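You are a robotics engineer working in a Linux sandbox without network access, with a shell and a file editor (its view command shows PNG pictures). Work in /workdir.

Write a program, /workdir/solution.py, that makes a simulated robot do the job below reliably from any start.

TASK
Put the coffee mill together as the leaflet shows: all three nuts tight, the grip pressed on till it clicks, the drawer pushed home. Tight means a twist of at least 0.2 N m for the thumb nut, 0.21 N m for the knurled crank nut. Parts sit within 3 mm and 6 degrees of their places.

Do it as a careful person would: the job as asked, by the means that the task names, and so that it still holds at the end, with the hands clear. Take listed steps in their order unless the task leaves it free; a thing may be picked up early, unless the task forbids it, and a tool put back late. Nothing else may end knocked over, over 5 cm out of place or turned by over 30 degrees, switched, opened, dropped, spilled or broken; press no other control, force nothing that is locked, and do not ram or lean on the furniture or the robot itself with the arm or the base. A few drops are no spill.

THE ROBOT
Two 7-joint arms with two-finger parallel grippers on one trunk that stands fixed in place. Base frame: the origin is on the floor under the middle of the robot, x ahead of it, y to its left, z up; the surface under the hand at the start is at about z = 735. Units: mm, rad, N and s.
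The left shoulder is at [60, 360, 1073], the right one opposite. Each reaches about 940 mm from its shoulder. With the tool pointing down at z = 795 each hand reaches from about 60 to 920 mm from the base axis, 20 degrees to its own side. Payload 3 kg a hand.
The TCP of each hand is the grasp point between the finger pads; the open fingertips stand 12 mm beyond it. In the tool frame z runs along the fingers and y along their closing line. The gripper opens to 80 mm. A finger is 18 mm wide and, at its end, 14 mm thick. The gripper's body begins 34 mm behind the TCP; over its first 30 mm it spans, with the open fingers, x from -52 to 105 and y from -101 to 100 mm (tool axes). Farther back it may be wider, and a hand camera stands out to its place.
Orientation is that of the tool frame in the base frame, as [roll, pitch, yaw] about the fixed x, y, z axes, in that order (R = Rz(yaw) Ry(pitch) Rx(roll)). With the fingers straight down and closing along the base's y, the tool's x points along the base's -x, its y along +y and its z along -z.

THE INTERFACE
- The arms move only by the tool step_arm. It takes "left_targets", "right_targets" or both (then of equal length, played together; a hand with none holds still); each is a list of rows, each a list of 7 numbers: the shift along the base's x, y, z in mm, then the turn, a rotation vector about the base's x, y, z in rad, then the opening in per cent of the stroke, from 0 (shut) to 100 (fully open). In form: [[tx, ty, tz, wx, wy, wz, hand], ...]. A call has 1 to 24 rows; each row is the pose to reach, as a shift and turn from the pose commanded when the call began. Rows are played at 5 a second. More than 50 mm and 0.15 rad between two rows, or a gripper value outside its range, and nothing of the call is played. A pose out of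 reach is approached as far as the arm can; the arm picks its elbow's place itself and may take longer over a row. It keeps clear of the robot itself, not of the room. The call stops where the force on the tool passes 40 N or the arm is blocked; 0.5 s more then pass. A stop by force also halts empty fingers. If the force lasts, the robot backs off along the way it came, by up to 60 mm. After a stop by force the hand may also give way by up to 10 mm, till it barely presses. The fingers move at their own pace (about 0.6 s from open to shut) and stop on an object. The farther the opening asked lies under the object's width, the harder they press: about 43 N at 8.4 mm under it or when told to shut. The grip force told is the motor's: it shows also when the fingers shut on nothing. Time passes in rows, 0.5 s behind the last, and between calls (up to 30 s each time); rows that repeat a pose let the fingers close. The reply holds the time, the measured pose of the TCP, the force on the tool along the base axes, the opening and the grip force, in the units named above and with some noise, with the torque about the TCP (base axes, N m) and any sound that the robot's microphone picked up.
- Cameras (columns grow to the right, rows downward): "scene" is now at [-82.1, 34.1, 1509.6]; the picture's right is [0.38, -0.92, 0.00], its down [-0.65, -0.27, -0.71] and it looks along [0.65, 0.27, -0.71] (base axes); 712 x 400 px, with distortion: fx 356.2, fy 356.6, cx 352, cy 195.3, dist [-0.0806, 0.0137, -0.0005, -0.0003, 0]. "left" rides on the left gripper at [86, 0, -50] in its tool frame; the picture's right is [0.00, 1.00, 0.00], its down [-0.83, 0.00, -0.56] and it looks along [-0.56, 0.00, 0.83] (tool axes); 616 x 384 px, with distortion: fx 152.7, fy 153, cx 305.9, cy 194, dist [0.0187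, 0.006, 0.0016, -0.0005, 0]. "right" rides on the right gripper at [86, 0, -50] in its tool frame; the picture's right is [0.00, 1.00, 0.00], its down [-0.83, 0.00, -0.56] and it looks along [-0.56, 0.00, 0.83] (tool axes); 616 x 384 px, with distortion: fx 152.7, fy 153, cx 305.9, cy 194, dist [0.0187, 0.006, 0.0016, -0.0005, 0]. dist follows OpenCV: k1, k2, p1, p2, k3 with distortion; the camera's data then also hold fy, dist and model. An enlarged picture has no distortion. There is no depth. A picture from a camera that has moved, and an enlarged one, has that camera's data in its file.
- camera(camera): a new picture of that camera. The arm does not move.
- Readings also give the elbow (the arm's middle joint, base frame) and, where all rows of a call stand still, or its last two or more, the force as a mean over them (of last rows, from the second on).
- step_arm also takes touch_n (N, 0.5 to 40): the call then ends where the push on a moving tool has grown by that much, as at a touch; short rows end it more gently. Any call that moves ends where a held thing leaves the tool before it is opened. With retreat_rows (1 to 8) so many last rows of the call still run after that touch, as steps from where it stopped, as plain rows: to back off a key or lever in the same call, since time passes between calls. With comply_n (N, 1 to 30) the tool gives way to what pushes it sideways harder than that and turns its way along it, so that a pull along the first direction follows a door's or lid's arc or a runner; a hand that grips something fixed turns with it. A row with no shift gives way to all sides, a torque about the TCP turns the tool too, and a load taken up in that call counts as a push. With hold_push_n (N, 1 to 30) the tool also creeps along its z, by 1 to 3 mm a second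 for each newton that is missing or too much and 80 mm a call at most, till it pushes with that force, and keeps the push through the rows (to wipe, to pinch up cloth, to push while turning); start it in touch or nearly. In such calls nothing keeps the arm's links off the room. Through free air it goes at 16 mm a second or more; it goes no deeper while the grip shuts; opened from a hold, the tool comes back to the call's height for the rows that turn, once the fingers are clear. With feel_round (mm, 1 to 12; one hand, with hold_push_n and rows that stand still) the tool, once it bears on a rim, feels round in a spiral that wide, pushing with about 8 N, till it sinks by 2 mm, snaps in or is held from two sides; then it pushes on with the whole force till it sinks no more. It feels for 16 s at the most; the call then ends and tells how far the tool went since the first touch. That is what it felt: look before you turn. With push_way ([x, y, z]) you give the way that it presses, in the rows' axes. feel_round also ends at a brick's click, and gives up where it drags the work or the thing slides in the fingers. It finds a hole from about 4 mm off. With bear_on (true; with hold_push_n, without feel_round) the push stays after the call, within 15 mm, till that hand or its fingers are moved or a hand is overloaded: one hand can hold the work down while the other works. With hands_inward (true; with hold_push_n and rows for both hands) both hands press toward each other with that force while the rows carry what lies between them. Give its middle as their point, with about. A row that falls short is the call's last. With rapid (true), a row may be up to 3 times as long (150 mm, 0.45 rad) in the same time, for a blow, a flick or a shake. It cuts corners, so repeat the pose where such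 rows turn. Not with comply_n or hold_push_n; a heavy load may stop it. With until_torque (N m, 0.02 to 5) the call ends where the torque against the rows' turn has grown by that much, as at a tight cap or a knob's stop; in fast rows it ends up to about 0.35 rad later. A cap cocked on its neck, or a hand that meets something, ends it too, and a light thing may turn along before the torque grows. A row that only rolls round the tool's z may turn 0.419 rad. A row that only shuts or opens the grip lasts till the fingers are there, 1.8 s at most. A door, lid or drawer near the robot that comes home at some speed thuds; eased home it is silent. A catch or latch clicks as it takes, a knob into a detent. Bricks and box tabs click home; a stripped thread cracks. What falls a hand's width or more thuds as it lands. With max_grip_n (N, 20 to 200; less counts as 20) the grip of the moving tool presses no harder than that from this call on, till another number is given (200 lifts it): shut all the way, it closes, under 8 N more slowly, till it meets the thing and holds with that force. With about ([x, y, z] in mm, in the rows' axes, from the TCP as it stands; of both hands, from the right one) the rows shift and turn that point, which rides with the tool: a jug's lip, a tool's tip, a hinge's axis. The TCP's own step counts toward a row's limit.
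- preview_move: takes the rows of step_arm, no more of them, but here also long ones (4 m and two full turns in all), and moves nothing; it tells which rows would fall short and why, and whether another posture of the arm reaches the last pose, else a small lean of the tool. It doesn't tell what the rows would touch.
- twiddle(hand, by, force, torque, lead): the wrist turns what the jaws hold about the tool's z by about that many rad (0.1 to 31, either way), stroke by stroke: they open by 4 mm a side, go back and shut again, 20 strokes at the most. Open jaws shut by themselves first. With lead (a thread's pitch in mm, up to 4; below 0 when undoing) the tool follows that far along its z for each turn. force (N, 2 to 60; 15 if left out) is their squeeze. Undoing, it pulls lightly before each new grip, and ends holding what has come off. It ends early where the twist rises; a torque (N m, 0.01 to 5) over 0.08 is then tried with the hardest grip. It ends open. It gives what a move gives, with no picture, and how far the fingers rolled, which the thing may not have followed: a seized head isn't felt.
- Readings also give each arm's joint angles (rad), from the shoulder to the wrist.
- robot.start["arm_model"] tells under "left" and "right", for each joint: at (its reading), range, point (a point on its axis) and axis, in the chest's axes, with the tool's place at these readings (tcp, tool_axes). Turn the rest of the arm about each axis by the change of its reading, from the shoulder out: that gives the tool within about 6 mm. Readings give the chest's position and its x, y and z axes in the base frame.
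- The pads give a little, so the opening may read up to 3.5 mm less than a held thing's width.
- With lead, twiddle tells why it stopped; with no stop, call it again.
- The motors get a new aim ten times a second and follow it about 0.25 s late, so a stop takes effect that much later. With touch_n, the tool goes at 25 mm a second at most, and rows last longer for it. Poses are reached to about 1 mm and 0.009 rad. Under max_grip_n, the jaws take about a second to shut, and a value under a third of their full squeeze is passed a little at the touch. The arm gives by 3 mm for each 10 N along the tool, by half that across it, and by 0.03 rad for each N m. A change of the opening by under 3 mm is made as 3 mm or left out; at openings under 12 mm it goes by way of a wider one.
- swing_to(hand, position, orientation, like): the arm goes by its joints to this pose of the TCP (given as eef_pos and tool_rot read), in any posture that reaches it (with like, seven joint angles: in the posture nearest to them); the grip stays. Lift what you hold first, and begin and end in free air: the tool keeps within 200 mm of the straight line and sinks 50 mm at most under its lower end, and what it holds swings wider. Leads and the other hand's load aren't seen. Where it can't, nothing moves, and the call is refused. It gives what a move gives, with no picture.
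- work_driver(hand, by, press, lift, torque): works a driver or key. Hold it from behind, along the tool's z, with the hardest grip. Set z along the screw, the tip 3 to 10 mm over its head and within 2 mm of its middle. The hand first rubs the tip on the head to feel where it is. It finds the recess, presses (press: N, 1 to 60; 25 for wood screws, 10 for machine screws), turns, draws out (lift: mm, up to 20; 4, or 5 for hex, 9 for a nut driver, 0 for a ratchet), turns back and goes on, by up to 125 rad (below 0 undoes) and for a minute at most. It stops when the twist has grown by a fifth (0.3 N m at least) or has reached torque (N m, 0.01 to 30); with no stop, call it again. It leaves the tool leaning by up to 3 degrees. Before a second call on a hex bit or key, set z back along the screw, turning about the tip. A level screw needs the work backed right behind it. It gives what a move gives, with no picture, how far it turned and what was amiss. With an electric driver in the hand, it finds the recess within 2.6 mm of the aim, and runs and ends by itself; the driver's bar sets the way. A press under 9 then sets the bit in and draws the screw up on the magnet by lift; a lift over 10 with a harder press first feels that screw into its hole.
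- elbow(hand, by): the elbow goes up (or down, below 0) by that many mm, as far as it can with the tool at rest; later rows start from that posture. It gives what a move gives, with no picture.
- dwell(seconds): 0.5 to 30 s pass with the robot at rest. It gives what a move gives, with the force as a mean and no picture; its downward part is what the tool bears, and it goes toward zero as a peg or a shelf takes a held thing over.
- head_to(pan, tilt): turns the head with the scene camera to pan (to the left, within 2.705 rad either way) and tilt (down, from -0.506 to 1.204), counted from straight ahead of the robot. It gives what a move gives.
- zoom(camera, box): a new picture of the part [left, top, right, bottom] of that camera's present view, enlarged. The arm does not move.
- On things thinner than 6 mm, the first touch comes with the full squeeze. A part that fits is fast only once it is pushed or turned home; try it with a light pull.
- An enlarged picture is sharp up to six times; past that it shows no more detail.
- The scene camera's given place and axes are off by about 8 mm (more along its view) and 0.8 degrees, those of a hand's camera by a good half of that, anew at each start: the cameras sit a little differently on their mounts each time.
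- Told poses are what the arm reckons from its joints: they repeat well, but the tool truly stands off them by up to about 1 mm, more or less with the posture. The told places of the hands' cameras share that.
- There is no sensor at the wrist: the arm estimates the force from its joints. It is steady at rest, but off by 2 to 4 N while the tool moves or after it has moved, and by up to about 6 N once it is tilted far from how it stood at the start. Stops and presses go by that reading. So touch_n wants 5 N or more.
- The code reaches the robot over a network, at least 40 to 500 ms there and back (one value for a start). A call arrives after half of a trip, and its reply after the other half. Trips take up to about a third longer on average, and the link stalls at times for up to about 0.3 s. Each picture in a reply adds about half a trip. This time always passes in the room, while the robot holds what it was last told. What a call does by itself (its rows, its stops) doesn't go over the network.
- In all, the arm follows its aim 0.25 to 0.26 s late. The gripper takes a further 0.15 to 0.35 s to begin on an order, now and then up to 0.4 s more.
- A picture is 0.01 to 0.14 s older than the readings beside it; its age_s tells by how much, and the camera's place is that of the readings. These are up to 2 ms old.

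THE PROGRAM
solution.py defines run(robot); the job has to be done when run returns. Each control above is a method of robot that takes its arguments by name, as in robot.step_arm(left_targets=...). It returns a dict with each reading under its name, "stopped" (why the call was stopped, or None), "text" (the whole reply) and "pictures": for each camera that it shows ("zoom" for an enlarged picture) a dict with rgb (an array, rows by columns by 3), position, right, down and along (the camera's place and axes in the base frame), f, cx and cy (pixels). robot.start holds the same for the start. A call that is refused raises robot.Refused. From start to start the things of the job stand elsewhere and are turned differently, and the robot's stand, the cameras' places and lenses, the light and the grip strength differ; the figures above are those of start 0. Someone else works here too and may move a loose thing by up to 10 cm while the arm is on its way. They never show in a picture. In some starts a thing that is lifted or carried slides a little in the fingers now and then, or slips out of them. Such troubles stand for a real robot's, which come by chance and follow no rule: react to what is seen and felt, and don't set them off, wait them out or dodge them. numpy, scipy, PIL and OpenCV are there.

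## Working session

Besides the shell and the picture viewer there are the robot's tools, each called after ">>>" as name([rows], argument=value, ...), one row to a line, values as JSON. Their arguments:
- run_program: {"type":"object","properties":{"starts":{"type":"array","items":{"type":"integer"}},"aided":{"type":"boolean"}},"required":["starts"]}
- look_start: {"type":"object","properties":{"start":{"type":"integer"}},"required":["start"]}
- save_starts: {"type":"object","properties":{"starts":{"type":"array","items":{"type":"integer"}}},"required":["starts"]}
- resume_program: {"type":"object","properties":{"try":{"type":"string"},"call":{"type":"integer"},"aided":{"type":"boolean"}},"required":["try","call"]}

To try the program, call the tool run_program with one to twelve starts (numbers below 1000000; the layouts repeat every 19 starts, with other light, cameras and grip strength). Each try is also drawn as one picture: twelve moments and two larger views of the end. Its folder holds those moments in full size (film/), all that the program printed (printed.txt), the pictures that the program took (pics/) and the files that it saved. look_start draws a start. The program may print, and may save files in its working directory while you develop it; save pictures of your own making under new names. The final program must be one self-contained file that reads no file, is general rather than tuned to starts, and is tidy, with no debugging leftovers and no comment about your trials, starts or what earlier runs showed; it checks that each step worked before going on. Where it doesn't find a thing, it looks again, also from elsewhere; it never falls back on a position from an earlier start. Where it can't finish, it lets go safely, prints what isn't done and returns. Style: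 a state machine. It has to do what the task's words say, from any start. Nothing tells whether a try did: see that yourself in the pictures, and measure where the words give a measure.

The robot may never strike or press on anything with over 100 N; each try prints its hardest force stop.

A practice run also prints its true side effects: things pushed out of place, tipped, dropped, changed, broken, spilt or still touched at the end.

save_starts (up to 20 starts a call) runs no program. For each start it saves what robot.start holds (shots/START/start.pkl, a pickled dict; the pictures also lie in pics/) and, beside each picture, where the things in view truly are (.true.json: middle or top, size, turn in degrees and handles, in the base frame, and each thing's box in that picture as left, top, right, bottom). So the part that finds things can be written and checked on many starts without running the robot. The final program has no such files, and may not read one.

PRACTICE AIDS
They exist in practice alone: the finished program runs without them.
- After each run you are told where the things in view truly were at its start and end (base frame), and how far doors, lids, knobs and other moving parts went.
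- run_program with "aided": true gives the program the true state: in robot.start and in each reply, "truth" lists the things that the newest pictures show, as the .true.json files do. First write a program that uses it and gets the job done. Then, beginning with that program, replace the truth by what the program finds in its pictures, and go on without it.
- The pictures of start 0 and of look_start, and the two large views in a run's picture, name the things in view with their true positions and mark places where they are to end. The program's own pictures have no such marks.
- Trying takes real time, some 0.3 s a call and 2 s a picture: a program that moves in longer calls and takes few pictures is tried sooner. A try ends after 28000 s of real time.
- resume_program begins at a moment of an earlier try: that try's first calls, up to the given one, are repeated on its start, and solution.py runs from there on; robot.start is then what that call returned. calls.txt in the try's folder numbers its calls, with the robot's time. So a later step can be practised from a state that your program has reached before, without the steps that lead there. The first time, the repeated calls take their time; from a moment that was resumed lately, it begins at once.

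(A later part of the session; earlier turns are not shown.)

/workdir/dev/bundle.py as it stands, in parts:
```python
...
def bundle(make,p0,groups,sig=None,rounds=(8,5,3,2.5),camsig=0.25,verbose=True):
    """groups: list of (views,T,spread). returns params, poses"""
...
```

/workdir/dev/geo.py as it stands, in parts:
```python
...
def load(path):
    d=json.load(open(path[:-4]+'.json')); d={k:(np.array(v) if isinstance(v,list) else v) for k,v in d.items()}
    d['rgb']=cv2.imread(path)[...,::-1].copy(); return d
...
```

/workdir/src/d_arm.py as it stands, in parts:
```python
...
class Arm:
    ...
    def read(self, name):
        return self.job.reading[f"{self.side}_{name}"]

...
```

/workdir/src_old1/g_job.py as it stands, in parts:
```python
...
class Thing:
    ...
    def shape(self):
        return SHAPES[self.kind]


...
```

>>> run_program(starts=[11,7,14,16,18,3], aided=true)

```text
start 11: the program ran to its end; ended at 265 s after 175 calls; force stops 0; side effects: none; picture: runs/032_start11/film.png
truly, at the start (base frame, mm): coffee mill case middle [524.0, 401.0, 808.0], turned 176.0 degrees; ring burr middle [561.0, 647.0, 748.0], turned -58.0 degrees; burr spindle middle [581.0, 528.0, 804.0], turned -93.0 degrees; brass mill hopper middle [730.0, 454.0, 757.0], turned -11.0 degrees; bearing bridge middle [460.0, 674.0, 740.0], turned -83.0 degrees; mill crank middle [629.0, 287.0, 748.0], turned 3.0 degrees; wooden mill drawer middle [726.0, -96.0, 754.0], turned 35.0 degrees; thumb nut middle [638.0, 184.0, 742.0], turned -81.0 degrees; thumb nut middle [456.0, 142.0, 742.0], turned 102.0 degrees; knurled crank nut middle [693.0, 148.0, 745.0], turned -164.0 degrees; crank grip middle [696.0, 340.0, 752.0], turned 69.0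 degrees; spindle block middle [581.0, 528.0, 742.0], turned -93.0 degrees; table up button middle [395.0, -60.0, 692.0], slid to -0.0 (shut 0.0, open 2.0); table down button middle [395.0, -103.0, 692.0], slid to -0.0 (shut 0.0, open 2.0)
truly, at the end (base frame, mm): 
truly, parts that move: table up button slides from 0 (shut) to 2 (open) mm: -0 at the start, -0 to -0 on the way, -0 at the end; table down button slides from 0 (shut) to 2 (open) mm: -0 at the start, -0 to -0 on the way, -0 at the end; sit-stand table top slides from 0 (shut) to 400 (open) mm: -0 at the start, -0 to -0 on the way, -0 at the end
Not done: thumb1, thumb2, crank, knurled, grip, drawer

start 7: the program ran to its end; ended at 1091 s after 537 calls; force stops 0; side effects: none; picture: runs/032_start7/film.png
truly, at the start (base frame, mm): coffee mill case middle [626.0, 369.0, 808.0], turned 5.0 degrees; ring burr middle [582.0, 848.0, 748.0], turned -116.0 degrees; burr spindle middle [675.0, 582.0, 804.0], turned -123.0 degrees; brass mill hopper middle [539.0, 672.0, 757.0], turned 14.0 degrees; bearing bridge middle [430.0, 696.0, 740.0], turned 113.0 degrees; mill crank middle [443.0, 137.0, 748.0], turned 84.0 degrees; wooden mill drawer middle [794.0, 136.0, 754.0], turned -54.0 degrees; thumb nut middle [786.0, 331.0, 742.0], turned 143.0 degrees; thumb nut middle [510.0, 230.0, 742.0], turned -20.0 degrees; knurled crank nut middle [536.0, 104.0, 745.0], turned -125.0 degrees; crank grip middle [553.0, 45.0, 752.0], turned -4.0 degrees; table up button middle [345.0, -10.0, 692.0], slid to -0.0 (shut 0.0, open 2.0); table down button middle [345.0, -53.0, 692.0], slid to -0.0 (shut 0.0, open 2.0)
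truly, at the end (base frame, mm): coffee mill case middle [784.0, 380.0, 808.0], turned 20.0 degrees; ring burr middle [783.0, 381.0, 814.0], turned -160.0 degrees; burr spindle middle [783.0, 381.0, 852.0], turned -152.0 degrees; brass mill hopper middle [784.0, 381.0, 837.0], turned 34.0 degrees; bearing bridge middle [783.0, 381.0, 866.0], turned -160.0 degrees; mill crank middle [815.0, 406.0, 904.0], turned 37.0 degrees; wooden mill drawer middle [794.0, 136.0, 754.0], turned -54.0 degrees; thumb nut middle [727.0, 360.0, 878.0], turned -99.0 degrees; thumb nut middle [840.0, 401.0, 878.0], turned 28.0 degrees; knurled crank nut middle [783.0, 383.0, 913.0], turned 165.0 degrees; crank grip middle [849.0, 432.0, 916.0], turned 68.0 degrees; spindle block middle [675.0, 582.0, 742.0], turned -123.0 degrees; sit-stand table top middle [696.0, 395.0, 688.0], slid to -0.0 (shut 0.0, open 400.0)
truly, parts that move: table up button slides from 0 (shut) to 2 (open) mm: -0 at the start, -0 to -0 on the way, -0 at the end; table down button slides from 0 (shut) to 2 (open) mm: -0 at the start, -0 to -0 on the way, -0 at the end; sit-stand table top slides from 0 (shut) to 400 (open) mm: -0 at the start, -0 to -0 on the way, -0 at the end
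Not done: grip, drawer

start 14: the program ran to its end; ended at 1131 s after 548 calls; force stops 0; side effects: none; picture: runs/032_start14/film.png
truly, at the start (base frame, mm): coffee mill case middle [615.0, 409.0, 808.0], turned -2.0 degrees; ring burr middle [499.0, 634.0, 748.0], turned -20.0 degrees; burr spindle middle [637.0, 546.0, 804.0], turned -86.0 degrees; brass mill hopper middle [633.0, 706.0, 757.0], turned -125.0 degrees; bearing bridge middle [458.0, 813.0, 740.0], turned 143.0 degrees; mill crank middle [533.0, 267.0, 748.0], turned -136.0 degrees; wooden mill drawer middle [523.0, -43.0, 754.0], turned -77.0 degrees; thumb nut middle [732.0, 339.0, 742.0], turned -42.0 degrees; thumb nut middle [711.0, 257.0, 742.0], turned -38.0 degrees; knurled crank nut middle [466.0, 98.0, 745.0], turned 119.0 degrees; crank grip middle [640.0, 240.0, 752.0], turned 3.0 degrees; table up button middle [345.0, -10.0, 692.0], slid to -0.0 (shut 0.0, open 2.0); table down button middle [345.0, -53.0, 692.0], slid to -0.0 (shut 0.0, open 2.0); spindle block middle [637.0, 546.0, 742.0], turned -86.0 degrees
truly, at the end (base frame, mm): coffee mill case middle [693.0, 425.0, 808.0], turned 17.0 degrees; ring burr middle [692.0, 425.0, 815.0], turned 17.0 degrees; burr spindle middle [695.0, 426.0, 880.0], turned -88.0 degrees; brass mill hopper middle [694.0, 425.0, 837.0], turned -163.0 degrees; bearing bridge middle [693.0, 425.0, 866.0], turned -164.0 degrees; mill crank middle [742.0, 438.0, 925.0], turned 11.0 degrees; wooden mill drawer middle [523.0, -43.0, 754.0], turned -77.0 degrees; thumb nut middle [636.0, 408.0, 878.0], turned 164.0 degrees; thumb nut middle [751.0, 443.0, 878.0], turned -54.0 degrees; knurled crank nut middle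 [705.0, 432.0, 940.0], turned 169.0 degrees; crank grip middle [785.0, 447.0, 930.0], turned 102.0 degrees; spindle block middle [637.0, 546.0, 742.0], turned -86.0 degrees
truly, parts that move: table up button slides from 0 (shut) to 2 (open) mm: -0 at the start, -0 to -0 on the way, -0 at the end; table down button slides from 0 (shut) to 2 (open) mm: -0 at the start, -0 to -0 on the way, -0 at the end; sit-stand table top slides from 0 (shut) to 400 (open) mm: -0 at the start, -0 to -0 on the way, -0 at the end
Not done: grip, drawer

start 16: the program ran to its end; ended at 1174 s after 515 calls; force stops 0; side effects: none; picture: runs/032_start16/film.png
truly, at the start (base frame, mm): coffee mill case middle [675.0, 484.0, 808.0], turned -88.0 degrees; ring burr middle [509.0, 727.0, 748.0], turned 104.0 degrees; burr spindle middle [613.0, 642.0, 804.0], turned -99.0 degrees; brass mill hopper middle [565.0, 825.0, 757.0], turned -95.0 degrees; bearing bridge middle [508.0, 499.0, 740.0], turned -41.0 degrees; mill crank middle [489.0, 188.0, 748.0], turned -111.0 degrees; wooden mill drawer middle [613.0, 190.0, 754.0], turned -102.0 degrees; thumb nut middle [532.0, 334.0, 742.0], turned 90.0 degrees; thumb nut middle [642.0, 324.0, 742.0], turned 178.0 degrees; knurled crank nut middle [809.0, 420.0, 745.0], turned 96.0 degrees; crank grip middle [583.0, -28.0, 752.0], turned -14.0 degrees; spindle block middle [613.0, 642.0, 742.0], turned -99.0 degrees; table up button middle [395.0, 40.0, 692.0], slid to -0.0 (shut 0.0, open 2.0); table down button middle [395.0, -3.0, 692.0], slid to -0.0 (shut 0.0, open 2.0); sit-stand table top middle [746.0, 445.0, 688.0], slid to -0.0 (shut 0.0, open 400.0)
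truly, at the end (base frame, mm): coffee mill case middle [670.0, 299.0, 826.0], turned -89.0 degrees; ring burr middle [670.0, 302.0, 831.0], turned 90.0 degrees; burr spindle middle [667.0, 317.0, 896.0], turned -117.0 degrees; brass mill hopper middle [669.0, 309.0, 853.0], turned 123.0 degrees; bearing bridge middle [670.0, 315.0, 881.0], turned -90.0 degrees; mill crank middle [647.0, 287.0, 951.0], turned -108.0 degrees; wooden mill drawer middle [611.0, 186.0, 754.0], turned -102.0 degrees; thumb nut middle [669.0, 376.0, 877.0], turned 64.0 degrees; thumb nut middle [670.0, 261.0, 909.0], turned 69.0 degrees; knurled crank nut middle [658.0, 326.0, 955.0], turned 82.0 degrees; crank grip middle [632.0, 249.0, 967.0], turned 13.0 degrees; sit-stand table top middle [746.0, 445.0, 688.0], slid to -0.0 (shut 0.0, open 400.0)
truly, parts that move: table up button slides from 0 (shut) to 2 (open) mm: -0 at the start, -0 to -0 on the way, -0 at the end; table down button slides from 0 (shut) to 2 (open) mm: -0 at the start, -0 to -0 on the way, -0 at the end; sit-stand table top slides from 0 (shut) to 400 (open) mm: -0 at the start, -0 to -0 on the way, -0 at the end
Not done: grip, drawer

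start 18: the program ran to its end; ended at 1030 s after 551 calls; force stops 1, the hardest at 40 N; side effects: none; picture: runs/032_start18/film.png
truly, at the start (base frame, mm): coffee mill case middle [756.0, 196.0, 808.0], turned -25.0 degrees; ring burr middle [764.0, 384.0, 748.0], turned -11.0 degrees; burr spindle middle [549.0, 479.0, 804.0], turned -112.0 degrees; brass mill hopper middle [660.0, 611.0, 757.0], turned -71.0 degrees; bearing bridge middle [520.0, 614.0, 740.0], turned 96.0 degrees; mill crank middle [710.0, 2.0, 748.0], turned -40.0 degrees; wooden mill drawer middle [507.0, 276.0, 754.0], turned -152.0 degrees; thumb nut middle [445.0, 101.0, 742.0], turned 123.0 degrees; thumb nut middle [622.0, 267.0, 742.0], turned -63.0 degrees; knurled crank nut middle [532.0, 1.0, 745.0], turned 168.0 degrees; crank grip middle [518.0, -95.0, 752.0], turned -21.0 degrees; spindle block middle [549.0, 479.0, 742.0], turned -112.0 degrees; table up button middle [395.0, -60.0, 692.0], slid to -0.0 (shut 0.0, open 2.0); table down button middle [395.0, -103.0, 692.0], slid to -0.0 (shut 0.0, open 2.0)
truly, at the end (base frame, mm): coffee mill case middle [764.0, 190.0, 808.0], turned -29.0 degrees; ring burr middle [764.0, 191.0, 814.0], turned -29.0 degrees; burr spindle middle [768.0, 188.0, 884.0], turned -134.0 degrees; brass mill hopper middle [765.0, 190.0, 837.0], turned -101.0 degrees; bearing bridge middle [765.0, 190.0, 866.0], turned 151.0 degrees; mill crank middle [810.0, 164.0, 928.0], turned -30.0 degrees; wooden mill drawer middle [507.0, 276.0, 754.0], turned -152.0 degrees; thumb nut middle [712.0, 219.0, 878.0], turned 124.0 degrees; thumb nut middle [817.0, 161.0, 878.0], turned -106.0 degrees; knurled crank nut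 middle [778.0, 183.0, 944.0], turned -179.0 degrees; crank grip middle [848.0, 142.0, 933.0], turned -135.0 degrees
truly, parts that move: table up button slides from 0 (shut) to 2 (open) mm: -0 at the start, -0 to -0 on the way, -0 at the end; table down button slides from 0 (shut) to 2 (open) mm: -0 at the start, -0 to -0 on the way, -0 at the end; sit-stand table top slides from 0 (shut) to 400 (open) mm: -0 at the start, -0 to -0 on the way, -0 at the end
Not done: grip, drawer

start 3: the program ran to its end; ended at 73 s after 67 calls; force stops 0; side effects: none; picture: runs/032_start3/film.png
truly, at the start (base frame, mm): coffee mill case middle [768.0, 334.0, 808.0], turned -124.0 degrees; ring burr middle [488.0, 385.0, 748.0], turned -129.0 degrees; burr spindle middle [577.0, 527.0, 804.0], turned -79.0 degrees; brass mill hopper middle [558.0, 753.0, 757.0], turned -146.0 degrees; bearing bridge middle [690.0, 681.0, 740.0], turned -56.0 degrees; mill crank middle [580.0, 101.0, 748.0], turned -61.0 degrees; wooden mill drawer middle [720.0, 148.0, 754.0], turned 125.0 degrees; thumb nut middle [546.0, 261.0, 742.0], turned 162.0 degrees; thumb nut middle [751.0, -8.0, 742.0], turned -94.0 degrees; knurled crank nut middle [493.0, 245.0, 745.0], turned 175.0 degrees; crank grip middle [463.0, 44.0, 752.0], turned -156.0 degrees; spindle block middle [577.0, 527.0, 742.0], turned -79.0 degrees; table up button middle [345.0, -10.0, 692.0], slid to -0.0 (shut 0.0, open 2.0); table down button middle [345.0, -53.0, 692.0], slid to -0.0 (shut 0.0, open 2.0)
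truly, at the end (base frame, mm): coffee mill case middle [768.0, 334.0, 808.0], turned -124.0 degrees; ring burr middle [768.0, 334.0, 814.0], turned -124.0 degrees; burr spindle middle [661.0, 425.0, 744.0], turned -126.0 degrees; brass mill hopper middle [558.0, 753.0, 757.0], turned -146.0 degrees; bearing bridge middle [690.0, 681.0, 740.0], turned -56.0 degrees; mill crank middle [580.0, 101.0, 748.0], turned -61.0 degrees; wooden mill drawer middle [720.0, 148.0, 754.0], turned 125.0 degrees; thumb nut middle [546.0, 261.0, 742.0], turned 162.0 degrees; thumb nut middle [751.0, -8.0, 742.0], turned -94.0 degrees; knurled crank nut middle [493.0, 245.0, 745.0], turned 175.0 degrees; crank grip middle [463.0, 44.0, 752.0], turned -156.0 degrees
truly, parts that move: table up button slides from 0 (shut) to 2 (open) mm: -0 at the start, -0 to -0 on the way, -0 at the end; table down button slides from 0 (shut) to 2 (open) mm: -0 at the start, -0 to -0 on the way, -0 at the end; sit-stand table top slides from 0 (shut) to 400 (open) mm: -0 at the start, -0 to -0 on the way, -0 at the end
Not done: spindle, hopper, bridge, thumb1, thumb2, crank, knurled, grip, drawer
```

```bash
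cd /workdir && for s in 7 18; do echo "=== $s"; sed -n '/>>> on_align knurled/,$p' runs/032_start$s/log.txt | grep -v -E "fit x|\] fit grip" | cut -c1-210 | head -60; done
```

```text
=== 7
>>> on_align knurled t 953.4 w 41.6
   [467] fit crank [623.66 369.3  890.88] yaw -117.03 tilt [ 0.04 -0.15] share 0.87 | moved [-0.08 -0.54 -0.09] yaw 0.61 tilt [ 0.04 -0.15]
   [467] fit crank [623.38 369.49 891.05] yaw -116.78 tilt [ 0.05 -0.03] share 0.82 | moved [0.32 0.48 0.07] yaw -0.86 tilt [ 0.05 -0.03]
   [467] fit crank [623.54 369.51 890.88] yaw -113.51 tilt [-0.01  5.68] share 0.78 | moved [-0.24 -0.72 -0.12] yaw 0.69 tilt [-0.07 -0.05]
   [467] crank off 121.4 [623.66 369.3  890.88] yaw -117.03 tilt [ 0.04 -0.15]
   [477] fit crank [623.37 370.24 890.95] yaw 5.04 tilt [-0.06 -1.  ] share 0.82 | moved [-0.9   0.35 -0.1 ] yaw -0.12 tilt [-0.06 -1.  ]
   [477] fit crank [623.3  370.57 891.03] yaw 4.71 tilt [-0.1  -0.93] share 0.85 | moved [-1.01 -0.35 -0.02] yaw 1.28 tilt [-0.1  -0.93]
   [477] fit crank [623.56 370.03 891.09] yaw 3.77 tilt [-0.05  3.61] share 0.68 | moved [-0.73  0.1  -0.04] yaw 0.33 tilt [-0.09 -2.12]
   [477] crank off -0.3 [623.3  370.57 891.03] yaw 4.71 tilt [-0.1  -0.93]
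>>> PLAN grip 0.0 left True [ 0.  0. 26.] yaw -75.00 tilt [0. 0.]
>>> on_fetch grip t 1003.6 w 40.7
>>> on_fit grip t 1024.9 w 29.5
   [492] fit crank [623.54 370.32 891.16] yaw 4.53 tilt [0.03 0.02] share 0.74 | moved [ 0.09 -0.29  0.17] yaw -0.23 tilt [0.03 0.01]
   [492] fit crank [623.55 370.32 891.16] yaw 4.53 tilt [0.03 0.03] share 0.75 | moved [ 0.1  -0.29  0.17] yaw 0.91 tilt [0.03 0.03]
   [494] down 0 [ 0.11 -0.71  9.67] yaw 0.03 tilt [0.05 0.32]
   [495] seen [ 0.11 -0.71  9.67] yaw 0.03 tilt [0.05 0.32]
   ST before [([705.0, 376.0, 927.0], 34.0, 0)] [([662.0, 373.0, 904.0], 4.0, 1)] [([622.0, 369.0, 808.0], 4.0, 0)]
   [497] pressed 10 [ 0.73 -1.28  0.37] yaw 0.03 tilt [-0.13  0.09]
   ! 498 step_arm ['heard: snap']
   [498] pressed 20 [ 0.67 -1.72 -1.03] yaw -0.09 tilt [-0.13  0.09]
   [499] pressed 30 [ 1.86 -2.77 -1.33] yaw -0.14 tilt [-0.21 -0.05]
   ST after [([707.0, 375.0, 916.0], 34.0, 2)] [([664.0, 372.0, 904.0], 4.0, 2)] [([623.0, 369.0, 809.0], 4.0, 0)] [-5.4 -1.  29.1]
NO CLICK
fit: the left arm did not arrive (it fell short)
>>> on_recover grip t 1045.0 w 38.5
>>> PLAN grip 0.0 left True [ 0.  0. 26.] yaw -30.00 tilt [0. 0.]
>>> on_fetch grip t 1047.5 w 48.4
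>>> on_fit grip t 1057.9 w 30.1
   [518] fit crank [624.01 369.33 891.34] yaw -13.13 tilt [ 0.01 -0.01] share 0.25 | moved [ 0.05 -0.04  0.07] yaw -0.23 tilt [ 0.01 -0.05]
   [518] fit crank [622.93 369.42 891.21] yaw -10.25 tilt [0.   0.09] share 0.22 | moved [-0.05  0.02 -0.06] yaw 0.35 tilt [-0.01  0.06]
fit: the crank is not to be seen
>>> on_recover grip t 1061.1 w 30.8
>>> on_fit grip t 1067.1 w 30.4
   [524] fit crank [623.25 370.29 891.07] yaw -6.96 tilt [0.01 0.06] share 0.29 | moved [-0.04  0.   -0.03] yaw 0.21 tilt [0.   0.02]
   [524] fit crank [623.25 370.29 891.07] yaw -9.58 tilt [0.02 0.06] share 0.29 | moved [-0.05 -0.   -0.02] yaw -0.12 tilt [0.01 0.02]
fit: the crank is not to be seen
>>> on_recover grip t 1069.4 w 30.4
>>> on_fit grip t 1075.2 w 30.2
   [530] fit crank [623.07 369.66 891.13] yaw -5.18 tilt [0.   0.03] share 0.23 | moved [ 0.01 -0.    0.01] yaw -0.39 tilt [ 0.   -0.01]
   [530] fit crank [624.05 369.63 891.14] yaw -6.34 tilt [0.01 0.04] share 0.25 | moved [-0.   -0.04  0.01] yaw -0.40 tilt [ 0.01 -0.  ]
fit: the crank is not to be seen
>>> on_recover grip t 1077.3 w 30.2
>>> on_fit grip t 1082.8 w 30.1
   [536] fit crank [624.22 370.01 891.12] yaw -3.61 tilt [0.01 0.04] share 0.20 | moved [-0.02  0.01 -0.01] yaw -0.00 tilt [0. 0.]
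   [536] fit crank [624.26 369.98 891.14] yaw -4.72 tilt [0.   0.03] share 0.22 | moved [ 0.03 -0.02  0.02] yaw 0.03 tilt [-0.01 -0.01]
fit: the crank is not to be seen
>>> on_finish grip t 1084.9 w 30.1
   ! 537 step_arm ['stopped in row 5 (left hand): the held thing left the tool; the commanded pose is now the measured one']
finish: the left arm did not arrive (stopped in row 5 (left hand): the held thing left the tool; the commanded pose is now the measured one)
Not done: grip, drawer
=== 18
>>> on_align knurled t 903.0 w 41.5
   [480] fit crank [755.47 196.5  890.62] yaw -137.66 tilt [0.04 0.5 ] share 0.88 | moved [ 0.44 -0.34 -0.04] yaw 0.60 tilt [0.04 0.5 ]
   [480] fit crank [755.11 196.69 890.79] yaw -137.23 tilt [0.06 0.8 ] share 0.89 | moved [0.53 0.68 0.13] yaw -0.68 tilt [0.06 0.8 ]
   [480] fit crank [756.17 197.1  890.64] yaw -134.81 tilt [-0.03  5.28] share 0.61 | moved [-0.49 -0.3  -0.07] yaw 0.01 tilt [-0.04 -0.45]
   [480] crank off 112.4 [755.11 196.69 890.79] yaw -137.23 tilt [0.06 0.8 ]
   [490] fit crank [755.95 197.44 890.58] yaw -25.10 tilt [-0.05  0.45] share 0.89 | moved [-0.27  0.01 -0.06] yaw -0.28 tilt [-0.05  0.45]
   [490] fit crank [755.77 197.53 890.63] yaw -26.24 tilt [-0.11  4.71] share 0.85 | moved [-0.46 -0.   -0.06] yaw 0.29 tilt [-0.14 -1.02]
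   [490] fit crank [755.93 197.78 890.66] yaw -25.36 tilt [-0.02  0.52] share 0.87 | moved [ 0.01 -0.6   0.02] yaw 1.18 tilt [-0.02  0.52]
   [490] crank off 0.3 [755.95 197.44 890.58] yaw -25.10 tilt [-0.05  0.45]
>>> PLAN grip 1.3 left True [ 0.  0. 26.] yaw -30.00 tilt [ 0.   25.78]
>>> on_fetch grip t 950.8 w 41.7
>>> on_fit grip t 970.2 w 29.9
   [505] fit crank [756.89 196.42 890.51] yaw -25.18 tilt [-0.05  0.03] share 0.86 | moved [ 0.03  0.03 -0.01] yaw 1.03 tilt [-0.06  0.02]
   [505] fit crank [756.89 196.4  890.52] yaw -25.14 tilt [-0.05  0.02] share 0.85 | moved [ 0.04  0.01 -0.01] yaw -0.08 tilt [-0.05  0.02]
   [507] down 0 [ 0.45  0.21 10.26] yaw 0.11 tilt [-0.01 -0.36]
   [508] seen [ 0.45  0.21 10.26] yaw 0.11 tilt [-0.01 -0.36]
   ST before [([831.0, 160.0, 928.0], -131.0, 0)] [([793.0, 178.0, 904.0], -25.0, 1)] [([755.0, 196.0, 808.0], -25.0, 0)]
   [510] pressed 10 [ 0.85  1.12 -1.35] yaw -0.00 tilt [ 0.22 -0.16]
   ! 511 step_arm ['heard: snap']
   [511] pressed 20 [ 0.58  1.87 -3.75] yaw -0.13 tilt [0.13 0.09]
   [512] pressed 30 [ 0.33  2.24 -4.15] yaw -0.23 tilt [0.45 0.23]
   ST after [([832.0, 159.0, 914.0], -131.0, 1)] [([793.0, 177.0, 903.0], -26.0, 2)] [([755.0, 196.0, 808.0], -25.0, 0)] [-1.1  1.3 29.6]
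NO CLICK
fit: the left arm did not arrive (it fell short)
>>> on_recover grip t 990.0 w 39.3
>>> PLAN grip 1.4 left True [ 0.  0. 26.] yaw 75.00 tilt [  0.   -25.78]
>>> on_fetch grip t 992.1 w 49.1
   ! 518 step_arm ['left hand out of reach, approached as far as the arm can: row 11 (row 11: the arm is stretched; short by 2.0 mm and 0.052 rad)']
fetch: the left arm did not arrive (it fell short)
>>> on_recover grip t 996.2 w 46.2
>>> PLAN grip 1.4 left True [ 0.  0. 26.] yaw 75.00 tilt [  0.   -25.78]
>>> on_fetch grip t 998.1 w 56.3
>>> on_fit grip t 1007.9 w 29.8
fit: the case is not where it was
>>> on_recover grip t 1011.5 w 30.8
>>> on_search grip t 1016.2 w 30.8
   SEARCH case [{'name': 'coffee mill case', 'centre': [755.0, 196.0, 809.0], 'size': [160.0, 132.0, 147.0], 'yaw': -25.0, 'tilt': 0, 'foot_top_z': [735.0, 882.0]}]
>>> on_recover grip t 1016.2 w 30.8
>>> on_fit grip t 1017.2 w 30.4
   ! 544 step_arm ['stopped in row 1 (left hand): the force on the tool passed its limit at 40 N (the readings are from after the stop); the commanded pose is now the measured one']
fit: the left arm did not arrive (stopped in row 1 (left hand): the force on the tool passed its limit at 40 N (the readings are from after the stop); the commanded pose is now the measured one)
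>>> on_recover grip t 1021.7 w 21.8
>>> on_search grip t 1023.4 w 32.1
   SEARCH grip [{'name': 'crank grip', 'centre': [851.0, 150.0, 937.0], 'size': [31.0, 31.0, 34.0], 'yaw': -128.0, 'tilt': 9, 'foot_top_z': [917.0, 956.0]}]
>>> on_finish grip t 1023.4 w 32.1
Not done: grip, drawer
```

```bash
cd /workdir && for s in 11 3; do echo "=== $s"; tail -14 runs/032_start$s/log.txt | cut -c1-250; done
```

```text
=== 11
   [161] fit thumb [637.77 182.79 734.7 ] yaw -80.01 tilt [-0. -0.] share 0.79 | moved [ 0.17 -0.26  0.2 ] yaw -0.01 tilt [-0. -0.]
   [163] fit thumb [638.41 183.32 735.67] yaw -80.02 tilt [-0.   -0.06] share 0.73 | moved [-0.59 -0.26  0.97] yaw -0.02 tilt [-0.   -0.05]
   [163] fit thumb [638.28 183.59 735.91] yaw -80.02 tilt [-0.01 -0.04] share 0.56 | moved [-0.29 -0.08  0.24] yaw 0.00 tilt [-0.    0.01]
   [166] fit thumb [637.91 184.25 735.78] yaw -80.02 tilt [0.13 0.56] share 0.76 | moved [-0.72 -0.25 -0.12] yaw 0.01 tilt [0.13 0.6 ]
   [168] fit thumb [637.12 184.5  765.84] yaw -80.02 tilt [0.12 0.58] share 0.78 | moved [ 0.06  0.   -0.04] yaw 0.00 tilt [-0.    0.03]
   [168] fit thumb [637.47 183.82 765.39] yaw -80.01 tilt [0.32 0.35] share 0.83 | moved [ 0.79  0.23 -0.48] yaw 0.00 tilt [ 0.2  -0.21]
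>>> on_fit thumb1 t 253.3 w 26.0
   ! 169 step_arm ['heard: thud', 'stopped in row 8 (left hand): the held thing left the tool; the commanded pose is now the measured one']
fit: the left arm did not arrive (stopped in row 8 (left hand): the held thing left the tool; the commanded pose is now the measured one)
>>> on_recover thumb1 t 256.2 w 0.0
>>> on_search thumb1 t 259.4 w 9.9
   SEARCH thumb1 [{'name': 'thumb nut', 'centre': [638.0, 184.0, 773.0], 'size': [27.0, 26.0, 15.0], 'yaw': -80.0, 'tilt': 0, 'foot_top_z': [765.0, 780.0]}, {'name': 'thumb nut', 'centre': [456.0, 142.0, 742.0], 'size': [27.0, 26.0, 15.0], 'yaw': 102
>>> on_finish thumb1 t 259.4 w 9.9
Not done: thumb1, thumb2, crank, knurled, grip, drawer
=== 3
   [53] fit spindle [577.43 528.05 748.51] yaw -80.61 tilt [-0.03  0.09] share 0.93 | moved [-0.15 -0.55  0.01] yaw -1.61 tilt [-0.03  0.09]
   [55] fit spindle [577.5  527.66 748.58] yaw -81.28 tilt [-0.07  0.13] share 0.91 | moved [0.39 0.   0.07] yaw -0.67 tilt [-0.05  0.03]
   [55] fit spindle [577.24 527.93 748.81] yaw -80.51 tilt [-0.05  0.15] share 0.86 | moved [-0.3  -0.22  0.23] yaw 0.77 tilt [0.02 0.03]
   [58] fit spindle [577.74 527.6  748.83] yaw -80.60 tilt [-0.39  0.24] share 0.90 | moved [0.4  0.44 0.02] yaw -0.09 tilt [-0.34  0.09]
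   [60] fit spindle [577.81 527.41 779.13] yaw -80.60 tilt [-0.42  0.19] share 0.88 | moved [ 0.   -0.    0.01] yaw -0.00 tilt [-0. -0.]
   [60] fit spindle [577.27 527.61 779.49] yaw -80.57 tilt [-1.02  0.53] share 0.92 | moved [-0.28 -0.5   0.35] yaw 0.03 tilt [-0.6   0.34]
>>> on_fit spindle t 63.5 w 11.6
   ! 61 step_arm ['stopped in row 9 (left hand): the held thing left the tool; the commanded pose is now the measured one']
fit: the left arm did not arrive (stopped in row 9 (left hand): the held thing left the tool; the commanded pose is now the measured one)
>>> on_recover spindle t 66.4 w 0.0
>>> on_search spindle t 68.5 w 9.9
   SEARCH spindle [{'name': 'burr spindle', 'centre': [661.0, 425.0, 744.0], 'size': [27.0, 27.0, 126.0], 'yaw': -126.0, 'tilt': 95, 'foot_top_z': [722.0, 767.0]}]
>>> on_finish spindle t 68.5 w 9.9
Not done: spindle, hopper, bridge, thumb1, thumb2, crank, knurled, grip, drawer
```

```bash
cd /workdir && tail -8 runs/032_start11/calls.txt; ls runs/032_start11/pics | tail -6; sed -n '497,505p' runs/032_start7/calls.txt; grep -A12 "pressed 10" runs/032_start14/log.txt runs/032_start16/log.txt | cut -c1-200 | grep -v "fit grip"; ls runs/032_start7/ | grep -E "press|end"
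```

```text
168 253.6 s zoom
169 256.2 s step_arm
170 257.6 s step_arm
171 259.4 s step_arm
172 259.7 s camera
173 260.1 s camera
174 264.3 s step_arm
175 264.6 s zoom
202_scene.json
202_scene.png
203_left.json
203_left.png
205_zoom.json
205_zoom.png
497 1037.2 s step_arm
498 1039.4 s step_arm
499 1041.7 s step_arm
500 1041.8 s zoom
501 1043.8 s step_arm
502 1045.0 s step_arm
503 1046.3 s step_arm
504 1047.5 s step_arm
505 1050.7 s step_arm
runs/032_start14/log.txt:   [502] pressed 10 [-0.27 -1.03 -0.29] yaw -0.02 tilt [-0.06 -0.16]
runs/032_start14/log.txt-   ! 503 step_arm ['heard: snap']
runs/032_start14/log.txt-   [503] pressed 20 [-0.25 -2.16 -2.39] yaw -0.02 tilt [-0.35 -0.12]
runs/032_start14/log.txt-   [504] pressed 30 [-0.53 -2.77 -3.49] yaw -0.02 tilt [-0.35 -0.12]
runs/032_start14/log.txt-   ST after [([700.0, 404.0, 915.0], 88.0, 2)] [([657.0, 406.0, 903.0], -2.0, 2)] [([616.0, 407.0, 809.0], -3.0, 0)] [-4.7 -0.3 28.8]
runs/032_start14/log.txt-NO CLICK
runs/032_start14/log.txt-fit: the left arm did not arrive (it fell short)
runs/032_start14/log.txt->>> on_recover grip t 1080.8 w 38.2
runs/032_start14/log.txt->>> PLAN grip 0.0 left True [ 0.  0. 26.] yaw -90.00 tilt [0. 0.]
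runs/032_start14/log.txt->>> on_fetch grip t 1083.2 w 48.3
--
runs/032_start16/log.txt:   [481] pressed 10 [ 1.13 -1.24 -0.1 ] yaw 0.14 tilt [-0.02 -0.03]
runs/032_start16/log.txt-   ! 482 step_arm ['heard: snap']
runs/032_start16/log.txt-   [482] pressed 20 [ 1.83 -2.95 -1.9 ] yaw 0.14 tilt [-0.23 -0.33]
runs/032_start16/log.txt-   [483] pressed 30 [ 2.8  -3.68 -2.3 ] yaw 0.20 tilt [-0.43 -0.49]
runs/032_start16/log.txt-   ST after [([656.0, 370.0, 915.0], 32.0, 1)] [([655.0, 412.0, 904.0], -88.0, 1)] [([652.0, 453.0, 808.0], -90.0, 0)] [-0.5 -2.  29.2]
runs/032_start16/log.txt-NO CLICK
runs/032_start16/log.txt-fit: the left arm did not arrive (it fell short)
runs/032_start16/log.txt->>> on_recover grip t 1129.4 w 38.4
runs/032_start16/log.txt->>> PLAN grip 0.1 left True [ 0.  0. 26.] yaw -120.00 tilt [0. 0.]
runs/032_start16/log.txt->>> on_fetch grip t 1132.2 w 48.4
o496_prepress.jpg
o500_pressed.jpg
```

View /workdir/runs/032_start11/film.png

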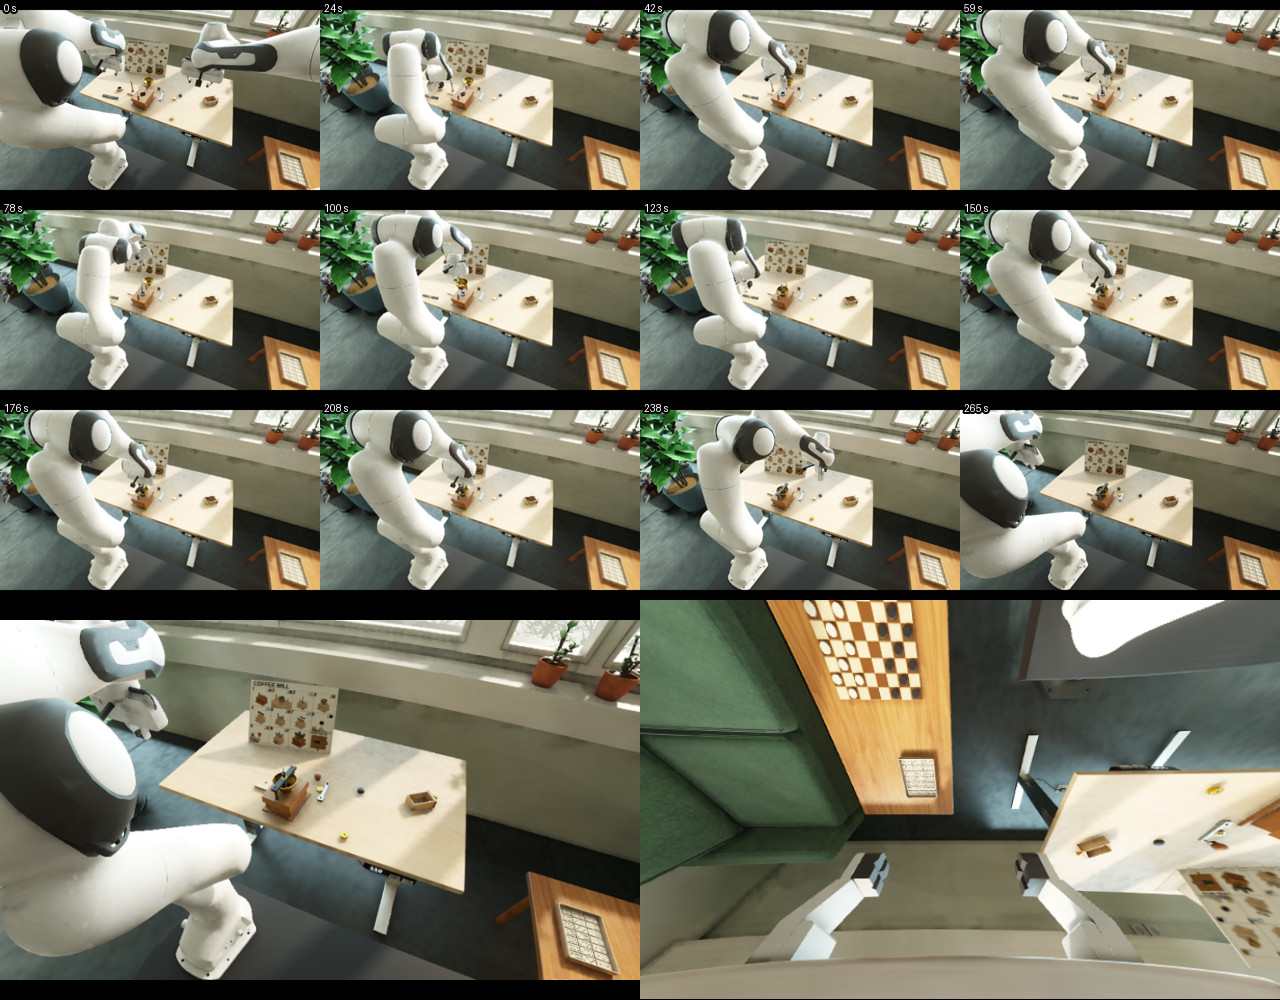

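```bash
cd /workdir
cat dev/base.py dev/bundle.py | head -70
cat > dev/t_show.py <<'EOF'
exec(open('/workdir/dev/bundle.py').read())
import glob
n=int(sys.argv[1])
mid,views,back,cal=pickle.load(open(glob.glob(f'/workdir/runs/0[12][90]_start{n}/survey.pkl')[0],'rb'))
ims=[v[0][...,::-1] for v in views]
rows=[np.vstack([np.hstack(ims[k:k+2]),np.hstack(ims[k+2:k+4])]) for k in (0,4,8)]
im=np.vstack([np.hstack([rows[0],rows[2]]),np.hstack([rows[1],cv2.resize(np.vstack([np.hstack([b[0][...,::-1] for b in back[:2]]),np.hstack([back[2][0][...,::-1]]*2)]),rows[1].shape[1::-1])])])
cv2.imwrite('/workdir/pics/sv.jpg',cv2.resize(im,None,fx=.65,fy=.65,interpolation=cv2.INTER_AREA))
EOF
python3 dev/t_show.py 10
```

```text
import sys,os
src=''.join(open(f'/workdir/src/{n}').read() for n in sorted(os.listdir('/workdir/src')) if n.endswith('.py'))
exec(compile(src,'src','exec'))
_r=refine
exec(compile(open('/workdir/dev/common.py').read(),'common','exec'))
refine=_r; print=_print
def draw(view,items,s=1.5,gap=7):
    im=cv2.resize(view.rgb[...,::-1],None,fx=s,fy=s,interpolation=cv2.INTER_CUBIC)
    for shape,T in items:
        E=view.outline(shape,T,gap/view.scale(T[:3,3]))
        for u in view.project(apply(T,E[:,:3])): cv2.circle(im,(int((u[0]+.5)*s*8-4),int((u[1]+.5)*s*8-4)),7,(255,0,255),-1,cv2.LINE_AA,3)
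    return im
class Fake: pass
def fake_job(n):
    r=Fake(); r.start=pickle.load(open(f'/workdir/shots/{n}/start.pkl','rb')); j=Job(r); j.things=from_truth(all_truth(n)); j.table=734.5
    return j
def loadfit(p):
    kind,rgb,f,c,cam,T,rd=pickle.load(open(p,'rb'))
    v=View(dict(rgb=rgb,f=f[0],fy=f[1],cx=c[0],cy=c[1]),cam)
    hs=[(pose(rd[s+'_eef_pos'],Rotation.from_euler('xyz',rd[s+'_tool_rot']).as_matrix()),rd[s+'_grip_width']) for s in('left','right')]
    H,w=min(hs,key=lambda h:np.linalg.norm(h[0][:3,3]-cam[:3,3])); v.blinds=[(Solid(*hand_shape(w).pieces[:9]),H)]; v.hand=H; v.w=w
    return kind,v,T
def mkview(v):
    w=View(dict(rgb=v[0],f=v[1][0],fy=v[1][1],cx=v[2][0],cy=v[2][1]),v[3]); w.blinds=[(Solid(*hand_shape(v[5]).pieces[:9]),v[4])]; return w
exec(open('/workdir/dev/base.py').read())
from scipy.spatial import cKDTree
from scipy.optimize import least_squares
def bundle(make,p0,groups,sig=None,rounds=(8,5,3,2.5),camsig=0.25,verbose=True):
    """groups: list of (views,T,spread). returns params, poses"""
    names=list(p0); p=np.array([p0[k] for k in names],float); pstart=p.copy()
    sig=np.array([(sig or {}).get(k,2.0) for k in names])
    Ts=[g[1] for g in groups]; X=[np.zeros(6) for g in groups]
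    for reach in rounds:
      for it in range(2):
        S=make(dict(zip(names,p))); Ss=[make(dict(zip(names,p+0.05*np.eye(len(p))[i]))) for i in range(len(p))]
        n=len(p)+6*len(groups); H=np.zeros((n,n)); g=np.zeros(n); shares=[]
        for gi,(views,T0,spread) in enumerate(groups):
            T=T0@nudge(X[gi])
            for v in views:
                gap=max(.5,4/v.scale(T[:3,3])); E=v.outline(S,T,gap)
                px,nm=v.across(carry(T,E)); off,con=v.seek(px,nm,reach)
                J=np.zeros((len(E),n)); eye=apply(inv(T),v.T[:3,3])
                for i,S2 in enumerate(Ss):
                    E2=S2.edges(eye,gap/2); k=cKDTree(np.c_[E2[:,:3],abs(E2[:,3:])*.5]).query(np.c_[E[:,:3],abs(E[:,3:])*.5])[1]
                    p2,n2=v.across(carry(T,E2[k])); d=p2-px
                    E1=S.edges(eye,gap/2) if i==0 else E1
                    if i==0:
                        k1=cKDTree(np.c_[E1[:,:3],abs(E1[:,3:])*.5]).query(np.c_[E[:,:3],abs(E[:,3:])*.5])[1]; p1,n1=v.across(carry(T,E1[k1])); base=((p1-px)*unit(nm+n1*np.sign((n1*nm).sum(1))[:,None])).sum(1)
                    J[:,i]=np.clip(((d*unit(nm+n2*np.sign((n2*nm).sum(1))[:,None])).sum(1)-base)/.05,-2*v.scale(T[:3,3]),2*v.scale(T[:3,3]))
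                for i,d in enumerate(np.diag([1e-2]*3+[1e-4]*3)):
                    J[:,len(p)+6*gi+i]=((v.project(apply(T0@nudge(X[gi]+d),E[:,:3]))-px)*nm).sum(1)/d.sum()
                w=con/(con+8)/(1+(off/max(.8,reach/2.5))**2)**2/4
                H+=J.T@(J*w[:,None]); g+=J.T@(w*off); shares.append(((abs(off)<1.2)&(con>4)).mean())
        pr=np.r_[sig,np.concatenate([np.array(g_[2],float) for g_ in groups])]**-2
        cur=np.r_[p-pstart,np.concatenate(X)]
        d=np.linalg.solve(H+np.diag(pr),g-pr*cur); p=p+d[:len(p)]
        X=[x+d[len(p)+6*i:len(p)+6*i+6] for i,x in enumerate(X)]
    sd=np.sqrt(np.diag(np.linalg.inv(H+np.diag(pr))))
    if verbose: print(' '.join(f'{k}={x:.2f}({s:.2f})' for k,x,s in zip(names,p,sd)),'\nshares',np.round(shares,2))
    return dict(zip(names,p)),[g[1]@nudge(x) for g,x in zip(groups,X)]
def tile(ims,cols):
    ims=ims+[ims[0]*0]*(-len(ims)%cols)
    return np.vstack([np.hstack(ims[i:i+cols]) for i in range(0,len(ims),cols)])
```

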